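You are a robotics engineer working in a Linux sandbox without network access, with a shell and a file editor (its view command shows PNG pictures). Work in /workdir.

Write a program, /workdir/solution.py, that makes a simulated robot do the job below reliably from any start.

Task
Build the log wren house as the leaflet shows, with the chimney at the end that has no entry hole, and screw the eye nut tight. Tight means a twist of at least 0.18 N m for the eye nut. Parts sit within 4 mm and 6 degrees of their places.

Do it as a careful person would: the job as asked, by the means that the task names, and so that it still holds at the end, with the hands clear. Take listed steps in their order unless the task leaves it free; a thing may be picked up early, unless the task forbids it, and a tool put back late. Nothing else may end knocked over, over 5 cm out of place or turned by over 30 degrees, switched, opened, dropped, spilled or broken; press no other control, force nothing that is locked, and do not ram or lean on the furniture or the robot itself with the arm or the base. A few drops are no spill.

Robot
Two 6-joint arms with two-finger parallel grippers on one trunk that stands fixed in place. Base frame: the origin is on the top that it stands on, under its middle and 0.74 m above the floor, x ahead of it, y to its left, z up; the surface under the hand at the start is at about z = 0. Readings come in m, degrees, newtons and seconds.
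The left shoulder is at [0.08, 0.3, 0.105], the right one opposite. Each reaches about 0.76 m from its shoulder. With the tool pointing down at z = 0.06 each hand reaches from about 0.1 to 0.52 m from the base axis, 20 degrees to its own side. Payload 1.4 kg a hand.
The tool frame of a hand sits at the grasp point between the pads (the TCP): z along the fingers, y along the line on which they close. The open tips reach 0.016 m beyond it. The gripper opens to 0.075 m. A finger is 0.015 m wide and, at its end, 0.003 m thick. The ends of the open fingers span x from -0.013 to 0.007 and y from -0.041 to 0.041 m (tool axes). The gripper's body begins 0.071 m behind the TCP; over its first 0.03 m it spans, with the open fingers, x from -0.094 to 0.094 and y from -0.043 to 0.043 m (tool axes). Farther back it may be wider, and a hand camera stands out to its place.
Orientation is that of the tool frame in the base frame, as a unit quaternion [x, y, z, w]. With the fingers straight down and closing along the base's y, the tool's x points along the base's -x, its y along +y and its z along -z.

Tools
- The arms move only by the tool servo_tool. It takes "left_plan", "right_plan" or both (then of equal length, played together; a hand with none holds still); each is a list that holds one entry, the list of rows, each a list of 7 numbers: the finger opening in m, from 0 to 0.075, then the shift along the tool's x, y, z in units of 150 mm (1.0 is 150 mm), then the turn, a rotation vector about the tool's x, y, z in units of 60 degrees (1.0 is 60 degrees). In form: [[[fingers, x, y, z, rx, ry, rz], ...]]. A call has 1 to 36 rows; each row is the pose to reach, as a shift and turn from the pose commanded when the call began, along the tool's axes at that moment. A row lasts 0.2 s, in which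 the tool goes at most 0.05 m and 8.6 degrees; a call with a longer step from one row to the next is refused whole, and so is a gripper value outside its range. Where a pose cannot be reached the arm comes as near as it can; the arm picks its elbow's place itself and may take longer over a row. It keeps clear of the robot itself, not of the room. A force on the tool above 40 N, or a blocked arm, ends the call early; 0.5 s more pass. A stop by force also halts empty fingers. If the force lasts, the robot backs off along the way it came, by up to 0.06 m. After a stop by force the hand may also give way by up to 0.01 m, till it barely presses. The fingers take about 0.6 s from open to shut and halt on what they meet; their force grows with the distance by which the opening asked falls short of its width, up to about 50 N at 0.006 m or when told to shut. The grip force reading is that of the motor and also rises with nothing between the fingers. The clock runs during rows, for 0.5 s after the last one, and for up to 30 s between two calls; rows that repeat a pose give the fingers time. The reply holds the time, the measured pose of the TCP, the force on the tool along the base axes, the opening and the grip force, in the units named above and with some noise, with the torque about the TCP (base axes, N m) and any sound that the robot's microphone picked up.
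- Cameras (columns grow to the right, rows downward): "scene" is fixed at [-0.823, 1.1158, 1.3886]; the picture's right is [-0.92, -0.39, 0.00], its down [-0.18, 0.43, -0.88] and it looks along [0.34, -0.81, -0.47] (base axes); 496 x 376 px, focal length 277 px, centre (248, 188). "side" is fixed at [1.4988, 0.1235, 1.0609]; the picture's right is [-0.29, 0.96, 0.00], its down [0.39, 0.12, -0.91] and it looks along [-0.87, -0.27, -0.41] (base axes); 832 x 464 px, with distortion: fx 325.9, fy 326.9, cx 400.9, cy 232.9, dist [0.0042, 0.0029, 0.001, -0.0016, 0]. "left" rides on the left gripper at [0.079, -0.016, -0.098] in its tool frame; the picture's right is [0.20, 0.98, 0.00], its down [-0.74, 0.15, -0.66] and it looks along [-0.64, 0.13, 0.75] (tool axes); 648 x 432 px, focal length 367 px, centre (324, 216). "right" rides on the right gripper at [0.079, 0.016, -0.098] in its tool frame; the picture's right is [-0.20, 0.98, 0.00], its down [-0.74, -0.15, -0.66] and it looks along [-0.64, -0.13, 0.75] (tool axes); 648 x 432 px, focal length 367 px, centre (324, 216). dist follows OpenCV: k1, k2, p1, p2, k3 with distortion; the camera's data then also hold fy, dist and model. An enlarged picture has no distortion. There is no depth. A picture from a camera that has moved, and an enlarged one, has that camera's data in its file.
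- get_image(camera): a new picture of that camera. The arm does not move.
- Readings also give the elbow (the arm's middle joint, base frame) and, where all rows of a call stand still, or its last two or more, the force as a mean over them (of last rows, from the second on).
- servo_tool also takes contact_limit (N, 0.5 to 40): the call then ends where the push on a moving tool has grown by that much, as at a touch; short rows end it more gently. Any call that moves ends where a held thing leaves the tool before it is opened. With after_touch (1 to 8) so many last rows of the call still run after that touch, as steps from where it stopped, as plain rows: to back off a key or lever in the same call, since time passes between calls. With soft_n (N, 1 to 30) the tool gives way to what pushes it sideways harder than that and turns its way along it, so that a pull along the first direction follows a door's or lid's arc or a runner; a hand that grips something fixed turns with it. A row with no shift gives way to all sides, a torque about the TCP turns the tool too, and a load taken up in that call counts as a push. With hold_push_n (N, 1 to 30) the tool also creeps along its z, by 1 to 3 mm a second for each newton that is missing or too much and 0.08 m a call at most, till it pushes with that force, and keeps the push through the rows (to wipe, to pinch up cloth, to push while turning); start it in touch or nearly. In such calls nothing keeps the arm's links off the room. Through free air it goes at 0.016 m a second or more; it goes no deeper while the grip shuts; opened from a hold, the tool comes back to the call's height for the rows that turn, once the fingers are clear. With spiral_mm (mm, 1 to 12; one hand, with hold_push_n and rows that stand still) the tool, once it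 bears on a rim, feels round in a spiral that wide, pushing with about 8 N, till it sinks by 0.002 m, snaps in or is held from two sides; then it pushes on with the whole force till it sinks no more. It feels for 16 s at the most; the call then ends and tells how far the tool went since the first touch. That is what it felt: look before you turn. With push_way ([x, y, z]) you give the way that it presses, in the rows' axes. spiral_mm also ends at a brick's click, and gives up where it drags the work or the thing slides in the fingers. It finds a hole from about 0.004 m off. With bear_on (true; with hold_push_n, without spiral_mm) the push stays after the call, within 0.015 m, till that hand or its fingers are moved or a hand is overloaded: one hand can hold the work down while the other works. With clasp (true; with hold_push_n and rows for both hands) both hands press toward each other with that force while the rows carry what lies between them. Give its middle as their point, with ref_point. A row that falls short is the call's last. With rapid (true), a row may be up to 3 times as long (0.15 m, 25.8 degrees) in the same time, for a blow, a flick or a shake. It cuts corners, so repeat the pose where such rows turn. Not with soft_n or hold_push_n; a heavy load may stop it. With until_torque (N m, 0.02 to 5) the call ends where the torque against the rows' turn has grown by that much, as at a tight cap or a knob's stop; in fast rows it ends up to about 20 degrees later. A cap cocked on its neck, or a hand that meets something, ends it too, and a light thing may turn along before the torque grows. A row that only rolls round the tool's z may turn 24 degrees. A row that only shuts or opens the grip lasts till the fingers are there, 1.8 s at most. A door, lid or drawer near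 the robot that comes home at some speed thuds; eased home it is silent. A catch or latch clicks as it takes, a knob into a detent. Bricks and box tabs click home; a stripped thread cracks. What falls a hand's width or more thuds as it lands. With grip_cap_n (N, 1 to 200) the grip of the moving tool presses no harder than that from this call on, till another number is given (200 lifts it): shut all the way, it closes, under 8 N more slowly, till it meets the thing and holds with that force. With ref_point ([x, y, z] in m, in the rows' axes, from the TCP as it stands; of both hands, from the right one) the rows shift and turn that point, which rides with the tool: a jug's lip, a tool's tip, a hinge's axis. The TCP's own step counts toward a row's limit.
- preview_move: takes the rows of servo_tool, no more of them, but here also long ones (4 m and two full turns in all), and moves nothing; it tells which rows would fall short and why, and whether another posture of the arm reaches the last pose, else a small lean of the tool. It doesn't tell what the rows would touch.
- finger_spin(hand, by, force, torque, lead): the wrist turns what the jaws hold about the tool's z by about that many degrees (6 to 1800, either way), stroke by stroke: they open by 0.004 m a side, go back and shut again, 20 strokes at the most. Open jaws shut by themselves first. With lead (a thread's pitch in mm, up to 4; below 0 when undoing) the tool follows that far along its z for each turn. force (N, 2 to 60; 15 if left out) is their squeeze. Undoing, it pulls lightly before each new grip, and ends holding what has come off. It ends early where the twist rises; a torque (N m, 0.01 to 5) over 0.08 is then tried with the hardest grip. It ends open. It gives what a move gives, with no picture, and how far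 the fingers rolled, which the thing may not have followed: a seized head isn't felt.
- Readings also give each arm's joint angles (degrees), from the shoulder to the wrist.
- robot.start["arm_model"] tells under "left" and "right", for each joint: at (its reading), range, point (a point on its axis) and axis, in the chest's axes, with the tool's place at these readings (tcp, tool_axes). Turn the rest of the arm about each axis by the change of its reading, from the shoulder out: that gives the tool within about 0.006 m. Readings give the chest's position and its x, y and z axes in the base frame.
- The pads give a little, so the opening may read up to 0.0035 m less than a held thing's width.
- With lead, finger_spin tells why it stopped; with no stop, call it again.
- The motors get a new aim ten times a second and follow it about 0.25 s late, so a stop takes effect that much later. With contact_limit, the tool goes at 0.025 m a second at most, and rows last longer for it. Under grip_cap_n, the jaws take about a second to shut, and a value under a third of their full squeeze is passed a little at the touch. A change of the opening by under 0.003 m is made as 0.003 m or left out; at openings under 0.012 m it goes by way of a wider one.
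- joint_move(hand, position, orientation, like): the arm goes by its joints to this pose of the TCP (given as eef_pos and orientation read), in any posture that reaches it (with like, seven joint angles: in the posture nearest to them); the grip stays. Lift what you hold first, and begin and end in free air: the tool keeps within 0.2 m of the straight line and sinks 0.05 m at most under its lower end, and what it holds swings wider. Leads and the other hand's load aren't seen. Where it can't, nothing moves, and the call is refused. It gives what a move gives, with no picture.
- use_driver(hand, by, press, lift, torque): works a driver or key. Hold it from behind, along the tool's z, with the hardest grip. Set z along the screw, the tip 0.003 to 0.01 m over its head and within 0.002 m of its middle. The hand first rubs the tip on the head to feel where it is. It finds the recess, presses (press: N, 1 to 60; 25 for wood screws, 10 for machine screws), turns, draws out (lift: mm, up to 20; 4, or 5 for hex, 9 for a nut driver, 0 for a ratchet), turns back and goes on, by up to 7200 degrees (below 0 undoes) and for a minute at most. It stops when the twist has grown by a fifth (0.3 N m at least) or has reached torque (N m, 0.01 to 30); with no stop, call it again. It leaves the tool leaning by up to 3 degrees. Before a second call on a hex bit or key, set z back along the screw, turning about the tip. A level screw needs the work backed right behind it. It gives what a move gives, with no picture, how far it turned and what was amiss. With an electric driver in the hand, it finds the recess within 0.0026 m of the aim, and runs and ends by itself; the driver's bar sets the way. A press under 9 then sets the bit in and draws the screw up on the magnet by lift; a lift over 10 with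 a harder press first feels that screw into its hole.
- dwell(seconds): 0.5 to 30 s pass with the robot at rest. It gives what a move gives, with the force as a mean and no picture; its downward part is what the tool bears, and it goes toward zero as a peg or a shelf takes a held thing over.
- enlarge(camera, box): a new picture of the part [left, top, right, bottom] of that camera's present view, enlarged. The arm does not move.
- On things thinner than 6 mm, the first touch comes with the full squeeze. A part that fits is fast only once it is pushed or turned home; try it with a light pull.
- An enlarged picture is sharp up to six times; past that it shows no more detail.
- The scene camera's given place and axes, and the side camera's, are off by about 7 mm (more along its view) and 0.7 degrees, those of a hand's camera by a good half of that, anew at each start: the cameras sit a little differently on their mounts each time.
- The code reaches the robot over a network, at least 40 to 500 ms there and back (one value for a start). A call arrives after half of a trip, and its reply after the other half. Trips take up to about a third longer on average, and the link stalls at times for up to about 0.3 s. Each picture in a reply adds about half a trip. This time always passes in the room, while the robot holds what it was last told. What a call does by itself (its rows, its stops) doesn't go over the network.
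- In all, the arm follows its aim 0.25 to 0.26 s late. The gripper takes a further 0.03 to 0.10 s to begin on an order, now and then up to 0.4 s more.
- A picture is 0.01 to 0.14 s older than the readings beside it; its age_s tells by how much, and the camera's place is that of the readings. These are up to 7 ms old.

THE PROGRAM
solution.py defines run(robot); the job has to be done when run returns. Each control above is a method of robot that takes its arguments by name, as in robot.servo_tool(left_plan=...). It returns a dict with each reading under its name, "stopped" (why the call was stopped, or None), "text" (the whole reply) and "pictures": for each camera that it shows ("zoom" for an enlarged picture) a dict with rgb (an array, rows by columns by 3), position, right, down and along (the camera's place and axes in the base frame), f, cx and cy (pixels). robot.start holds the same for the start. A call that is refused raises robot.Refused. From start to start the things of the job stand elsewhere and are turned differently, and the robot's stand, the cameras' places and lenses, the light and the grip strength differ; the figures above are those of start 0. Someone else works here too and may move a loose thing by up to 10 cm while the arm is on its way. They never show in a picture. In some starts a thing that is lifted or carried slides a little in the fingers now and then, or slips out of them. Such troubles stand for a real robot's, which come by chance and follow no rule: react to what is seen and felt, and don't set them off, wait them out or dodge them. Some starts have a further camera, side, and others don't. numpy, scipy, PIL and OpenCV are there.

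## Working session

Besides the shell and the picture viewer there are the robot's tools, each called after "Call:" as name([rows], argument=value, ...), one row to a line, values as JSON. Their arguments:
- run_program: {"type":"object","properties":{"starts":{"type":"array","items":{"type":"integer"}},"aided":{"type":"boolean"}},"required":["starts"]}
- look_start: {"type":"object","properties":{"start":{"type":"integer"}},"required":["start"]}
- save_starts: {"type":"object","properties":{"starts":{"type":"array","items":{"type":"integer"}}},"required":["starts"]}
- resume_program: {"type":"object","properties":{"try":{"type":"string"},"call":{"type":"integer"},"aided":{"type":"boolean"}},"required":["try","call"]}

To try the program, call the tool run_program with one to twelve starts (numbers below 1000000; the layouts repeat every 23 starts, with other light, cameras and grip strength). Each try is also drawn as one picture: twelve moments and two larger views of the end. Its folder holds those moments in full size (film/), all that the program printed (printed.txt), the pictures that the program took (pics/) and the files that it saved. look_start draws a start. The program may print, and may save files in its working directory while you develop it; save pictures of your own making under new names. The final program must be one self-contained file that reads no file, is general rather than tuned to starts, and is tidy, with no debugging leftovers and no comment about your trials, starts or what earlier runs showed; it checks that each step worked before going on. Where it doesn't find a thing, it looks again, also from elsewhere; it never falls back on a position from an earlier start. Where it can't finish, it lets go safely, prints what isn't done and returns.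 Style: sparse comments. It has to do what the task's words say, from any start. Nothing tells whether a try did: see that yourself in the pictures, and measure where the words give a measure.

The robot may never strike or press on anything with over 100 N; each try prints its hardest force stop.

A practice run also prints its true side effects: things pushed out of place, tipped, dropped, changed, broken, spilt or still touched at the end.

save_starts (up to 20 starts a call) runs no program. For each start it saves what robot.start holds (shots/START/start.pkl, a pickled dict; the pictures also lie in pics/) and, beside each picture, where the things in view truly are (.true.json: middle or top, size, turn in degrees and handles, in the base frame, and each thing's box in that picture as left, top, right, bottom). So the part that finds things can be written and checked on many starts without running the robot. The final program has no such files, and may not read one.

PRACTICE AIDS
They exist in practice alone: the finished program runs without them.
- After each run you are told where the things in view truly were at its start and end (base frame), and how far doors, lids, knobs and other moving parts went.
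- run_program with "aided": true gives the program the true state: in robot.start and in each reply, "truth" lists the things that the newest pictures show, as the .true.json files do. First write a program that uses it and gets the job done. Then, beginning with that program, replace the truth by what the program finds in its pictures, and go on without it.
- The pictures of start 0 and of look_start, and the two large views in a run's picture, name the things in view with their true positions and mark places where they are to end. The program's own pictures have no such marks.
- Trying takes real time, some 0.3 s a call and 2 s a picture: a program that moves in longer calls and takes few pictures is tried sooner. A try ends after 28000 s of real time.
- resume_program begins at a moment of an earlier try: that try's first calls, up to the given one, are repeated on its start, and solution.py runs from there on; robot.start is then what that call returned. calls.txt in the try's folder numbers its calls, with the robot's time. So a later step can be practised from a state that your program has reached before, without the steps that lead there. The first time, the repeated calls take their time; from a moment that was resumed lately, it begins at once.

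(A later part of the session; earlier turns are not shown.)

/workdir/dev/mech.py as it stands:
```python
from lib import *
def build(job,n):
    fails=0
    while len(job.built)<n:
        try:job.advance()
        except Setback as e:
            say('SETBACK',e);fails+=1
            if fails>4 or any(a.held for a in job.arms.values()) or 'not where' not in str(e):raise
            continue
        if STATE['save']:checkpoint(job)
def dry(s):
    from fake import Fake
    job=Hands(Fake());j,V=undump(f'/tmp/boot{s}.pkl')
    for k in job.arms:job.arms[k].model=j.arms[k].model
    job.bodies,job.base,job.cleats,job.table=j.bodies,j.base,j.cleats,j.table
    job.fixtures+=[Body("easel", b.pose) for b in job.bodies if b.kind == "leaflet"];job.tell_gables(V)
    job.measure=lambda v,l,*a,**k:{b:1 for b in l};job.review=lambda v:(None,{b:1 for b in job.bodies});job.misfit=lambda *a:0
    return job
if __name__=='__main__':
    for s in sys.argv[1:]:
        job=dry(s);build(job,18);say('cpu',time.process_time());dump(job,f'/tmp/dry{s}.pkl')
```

```bash
cd /workdir; sed -n 1,64p dev/nut1.py | cut -c1-220; grep -E "NUT|fit|rehearse|peck" runs/029_start2/log.txt | cut -c1-200 | sed -n 1,40p
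```

```text
from mech import *
def status(job,arm,body,tag,top):
    T=inv(top)@arm.pose()@body.pose;r=STATE['reply']
    say('NUT',tag,T[:3,3]*1e3,'axis',T[:2,2]/DEG,'yaw',yaw_of(T)/DEG,'F',np.array(r[arm.name+'_ft_force']),'M',np.array(r[arm.name+'_ft_torque']),'w',arm.opening*1e3,(arm.q-arm.goal)/DEG)
def look(job,arm,body,top,touching=True):
    other,stances=job.arms[-arm.side],job.stances(.35 if touching else .1)
    pts=put(top,box(45,45,(-15,65))*MM)
    views=[job.shoot(arm,stances,pts),job.shoot(other,stances,pts)]
    body.pinch(2,3) if body.holder else body.loosen(2,4)
    job.stud.loosen([.7,.7,.3],.01)
    sc=job.measure(views,[body,job.stud],job.marks(),(4,2.2,1.2),learn=not touching)
    T=inv(job.stud.pose)@body.state(stances)[0]
    say('NUT seen',T[:3,3]*1e3,'axis',T[:2,2]/DEG,'yaw',yaw_of(T)/DEG,'stud',job.stud.pose[:3,3]*1e3)
def prepare(job):
    job.base.shape=SHAPES['rodless'];job.stud=Body('stud',job.base.pose@shift(0,0,.18));job.bodies.append(job.stud)
    nut=[b for b in job.bodies if b.kind=='nut'][0]
    cap=lambda yaw:job.stud.pose@flat(0,0,yaw,-3*MM)
    while True:
        body,arm,k,goal=job.plan([nut],[partial(cap,y*DEG) for y in range(0,360,10)])
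        note('plan',job,body,arm,k,goal)
        job.pick(arm,body,k)
        if callable(goal):break
        job.set_down(arm,goal)
    yaws=np.arange(720,0,-5)*DEG
    ok=np.isfinite(job.rate(arm,nut,np.array([cap(y) for y in yaws])@inv(nut.pose),25*MM*EZ,.03))
    runs=np.array([np.argmin(np.r_[ok[i:],False]) for i in range(len(ok))]);i=runs.argmax()
    say('run',runs[i]*5,yaws[i]/DEG)
    return arm,nut,yaws[i+1],(runs[i]-3)*5*DEG
def experiment(job):
    arm,nut,y0,sweep=prepare(job)
    at=lambda yaw,z:job.stud.pose@flat(0,0,yaw,z*MM)@shift(0,0,0)@inv(nut.pose)
    job.go(arm,at(y0,22));job.watch(arm,nut)
    look(job,arm,nut,job.stud.pose,False);look(job,arm,nut,job.stud.pose,False)
    checkpoint(job)
    d=np.zeros(3)
    for i in range(5):
        job.line(arm,shift(-d)@at(y0,14),shift(-d)@at(y0,4),step=5*MM,hold=1);status(job,arm,nut,'rehearse',job.stud.pose)
        e=(arm.pose()@nut.pose)[:3,3]-job.stud.pose[:3,3];e[2]=0
        if norm(e)<.6*MM:break
        d+=.5*e
    look(job,arm,nut,job.stud.pose)
    for z in (0,-3,-6):
        job.line(arm,shift(-d)@at(y0,z),step=3*MM,hold=1);status(job,arm,nut,f'down{z}',job.stud.pose)
    look(job,arm,nut,job.stud.pose)
    for f in (1/3,2/3,1):
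        job.line(arm,*[shift(-d)@at(y0-t*sweep,-6) for t in (f-1/6,f)],step=8*MM,hold=1);status(job,arm,nut,f'turn{f:.2f}',job.stud.pose)
    job.watch(arm,nut)
    look(job,arm,nut,job.stud.pose)
    for z in (-1,3,7):
        job.line(arm,shift(-d)@at(y0-sweep,z),step=3*MM,hold=1);status(job,arm,nut,f'pull{z}',job.stud.pose)
    look(job,arm,nut,job.stud.pose)
    job.line(arm,shift(-d)@at(y0-sweep,-3),step=3*MM,hold=1);status(job,arm,nut,f'back',job.stud.pose)
    job.release(arm,-20*MM*arm.pose()[:3,2])
    look(job,arm,nut,job.stud.pose,False)
    checkpoint(job)
if __name__=='__main__':
    from fake import Fake
    STATE['robot']=F=Fake();job=restore('028_start2',612)
    for a in job.arms.values():F.T[a.side]=forward(a.side,a.aim)[0]
    job.measure=lambda v,l,*a,**k:{b:1 for b in l};job.review=lambda v:(None,{b:1 for b in job.bodies})
    checkpoint=lambda j:0
    F0=F.reply
    F.reply=lambda:{**F0(),'left_ft_force':[0,0,0],'right_ft_force':[0,0,0]}
    experiment(job)
[617 1003s]  fit nut 0.75 d=[-0.14  0.33  1.41] [-1.23  2.49 -1.07] |
[623 1010s]  fit nut 0.80 d=[-0.28 -0.19 -0.29] [-0.93 -0.14  0.07] |
[626 1019s]  fit |
[630 1025s]  fit nut 0.75 d=[0.35 0.29 1.31] [ 0.57  0.59 -0.17] |
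[635 1036s]  fit nut 0.72 d=[-0.82 -0.14 -0.48] [-0.86 -0.63  0.18] |
[641 1043s]  fit nut 0.73 d=[ 0.26 -2.73  5.41] [-2.37  0.16  0.03] |
[651 1063s]  fit nut 0.80 d=[ 0.34  1.09 -0.53] [-0.32  0.38  0.2 ] stud 0.50 d=[ 0.39  0.27 -0.1 ] [ 0. -0.  0.] | marks 0.08 [ 0.09 -0.1  -0.08  0.04  0.13  0.06] [-0.06  0.    0.01  0.07 -0.06 -0.0
[651 1063s] NUT seen [ 0.05 -1.64 20.61] axis [-0.36  0.06] yaw -164.91 stud [334.   -23.12 179.9 ]
[653 1063s]  fit nut 0.79 d=[-0.08 -0.23  0.08] [-0.12  0.02  0.07] stud 0.52 d=[ 0.16  0.2  -0.08] [0. 0. 0.] | marks 0.08 [ 0.06 -0.1  -0.06  0.03  0.1   0.04] [-0.04 -0.01  0.    0.05 -0.03 -0.04]
[653 1063s] NUT seen [ 0.04 -1.8  20.65] axis [-0.37 -0.04] yaw -164.87 stud [334.16 -22.91 179.82]
[654 1066s] NUT rehearse [ 0.46 -1.41  4.37] axis [0.23 0.39] yaw -165.26 F [ 0.6 -0.7  1.6] M [0.04 0.06 0.05] w 19.90 [-0.15  0.05 -0.37  0.68 -0.3   0.01]
[655 1068s] NUT rehearse [ 0.57 -0.21  3.07] axis [0.28 0.31] yaw -165.23 F [-4.1  0.7 -2.3] M [ 0.07 -0.01 -0.02] w 19.90 [-0.13  0.18 -0.17  0.28 -0.21  0.09]
[656 1071s] NUT rehearse [-1.2   0.22  4.03] axis [0.58 0.54] yaw -165.08 F [ 5.1 -0.4  1. ] M [0.01 0.11 0.02] w 19.90 [ 0.04  0.23 -0.58  1.08 -0.3   0.02]
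[657 1073s] NUT rehearse [0.74 0.26 1.45] axis [-0.17  0.25] yaw -165.17 F [ 3.7 -1.5  1.2] M [0.   0.03 0.01] w 19.90 [-0.01 -0.06  0.49 -0.63 -0.33  0.14]
[658 1076s] NUT rehearse [ 0.18 -0.11  2.17] axis [-0.06  0.35] yaw -164.98 F [1.8 0.1 0.4] M [-0.01  0.06  0.03] w 19.90 [-0.03  0.23 -0.13  0.44 -0.31 -0.49]
[660 1076s]  fit nut 0.78 d=[-0.15 -0.52  0.21] [-0.1  -0.1  -0.08] stud 0.45 d=[ 0.41 -0.14  0.  ] [-0.  0. -0.] | marks 0.10 [ 0.16 -0.11 -0.13  0.11 -0.15  0.11] [-0.01 -0.08  0.03  0.13 -0.02  0.1
[660 1076s] NUT seen [-0.37  0.69  2.11] axis [0.03 0.51] yaw -165.08 stud [334.57 -23.05 179.82]
[661 1078s] NUT down0 [0.07 1.23 0.6 ] axis [-0.07 -0.3 ] yaw -164.96 F [ 2.6 -0.8  3.8] M [-0.07  0.02 -0.04] w 19.90 [ 0.    0.01  0.06 -0.38  0.25  0.14]
[662 1079s] NUT down-3 [-0.89  2.8   0.39] axis [-0.16 -1.2 ] yaw -164.61 F [ 2.7 -1.7  5.2] M [-0.01  0.05  0.  ] w 19.90 [ 0.06 -0.13  0.15 -0.77  1.11  0.15]
[663 1080s] NUT down-6 [-0.96  3.58  0.03] axis [-0.21 -1.82] yaw -164.44 F [ 3.  -1.2  5.6] M [-0.04  0.06 -0.01] w 19.90 [ 0.02 -0.16 -0.02 -0.82  1.7   0.12]
[665 1080s]  fit nut 0.77 d=[ 0.21  0.27 -0.2 ] [-0.3   0.03  0.05] stud 0.43 d=[-0.07 -0.18  0.07] [-0.  0. -0.] | marks 0.10 [ 0.06 -0.15 -0.16  0.02  0.03  0.1 ] [-0.04 -0.01  0.02  0.03 -0.06  0.1
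[665 1080s] NUT seen [-0.67  3.45  0.41] axis [-0.29 -2.1 ] yaw -164.43 stud [334.5  -23.23 179.9 ]
[666 1084s] NUT turn0.33 [-1.89  3.18  0.07] axis [-0.68 -1.16] yaw 162.77 F [2.3 0.2 3.3] M [0.02 0.   0.04] w 19.90 [-0.07 -0.24 -0.06 -1.    1.33  0.17]
[667 1086s] NUT turn0.67 [0.24 4.06 0.27] axis [-0.72 -1.11] yaw 128.98 F [ 0.1  0.  -1.3] M [ 0.02 -0.07  0.09] w 19.90 [-0.04 -0.1  -0.22 -1.01  0.69 -0.05]
[668 1089s] NUT turn1.00 [2.4  5.15 0.1 ] axis [-1.03 -2.05] yaw 95.38 F [-0.1 -3.1  0.6] M [0.04 0.   0.07] w 19.90 [-0.18 -0.33  0.34 -2.78  0.39 -0.58]
[671 1095s]  fit nut 0.69 d=[ 0.06  1.93 -0.65] [ 2.34 -0.49 -0.13] stud 0.13 d=[ 0.52 -0.28 -0.  ] [-0. -0.  0.] | marks 0.16 [-0.2  -0.3   0.05 -0.04 -0.12  0.08] [ 0.21  0.14  0.19 -0.27 -0.53 -0.0
[671 1095s] NUT seen [1.23 2.09 0.1 ] axis [ 1.14 -2.28] yaw 94.57 stud [335.02 -23.51 179.9 ]
[672 1097s] NUT pull-1 [-0.23  2.32 -0.38] axis [-0.12 -0.45] yaw 95.17 F [0.9 2.1 2. ] M [-0.03  0.05  0.04] w 19.90 [ 0.06  0.05  0.02 -0.51  0.13  0.03]
[673 1098s] NUT pull3 [0.   0.43 2.42] axis [0.2  0.34] yaw 95.03 F [ 0.3 -0.7 -2.3] M [0.04 0.02 0.01] w 19.90 [-0.08  0.16 -0.23  0.42  0.12 -0.06]
[674 1100s] NUT pull7 [-0.14  0.12  4.7 ] axis [0.29 0.49] yaw 95.03 F [ 0.2 -0.5 -3.3] M [ 0.07 -0.03  0.04] w 19.90 [-0.09  0.23 -0.    0.3   0.14 -0.04]
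[676 1100s]  fit nut 0.71 d=[0.03 0.74 0.12] [ 0.5  -0.25  0.01] stud 0.42 d=[ 0.82 -0.31 -0.03] [-0. -0. -0.] | marks 0.15 [-0.12 -0.12  0.1  -0.02 -0.18  0.24] [ 0.18  0.13  0.18 -0.25 -0.53  0.  ]
[676 1100s] NUT seen [-0.7  -1.46  4.43] axis [0.72 0.21] yaw 94.56 stud [335.85 -23.82 179.86]
[677 1102s] NUT back [-0.72 -1.26 -1.36] axis [-0.06  0.43] yaw 94.54 F [-3.8 -0.7  4.2] M [0.01 0.03 0.03] w 19.90 [ 0.12 -0.06 -0.45  1.04 -0.61  0.18]
[681 1106s]  fit nut 0.74 d=[-1.2   1.24 -3.87] [-0.87 -1.3   0.38] stud 0.00 d=[0. 0. 0.] [0. 0. 0.] | marks 0.15 [-0.11 -0.02 -0.02  0.03 -0.06 -0.05] [ 0.02  0.07  0.01 -0.08 -0.09 -0.04]
[681 1106s] NUT seen [-1.85 -2.58 -5.22] axis [-0.82 -0.94] yaw 94.93 stud [335.85 -23.82 179.86]
```

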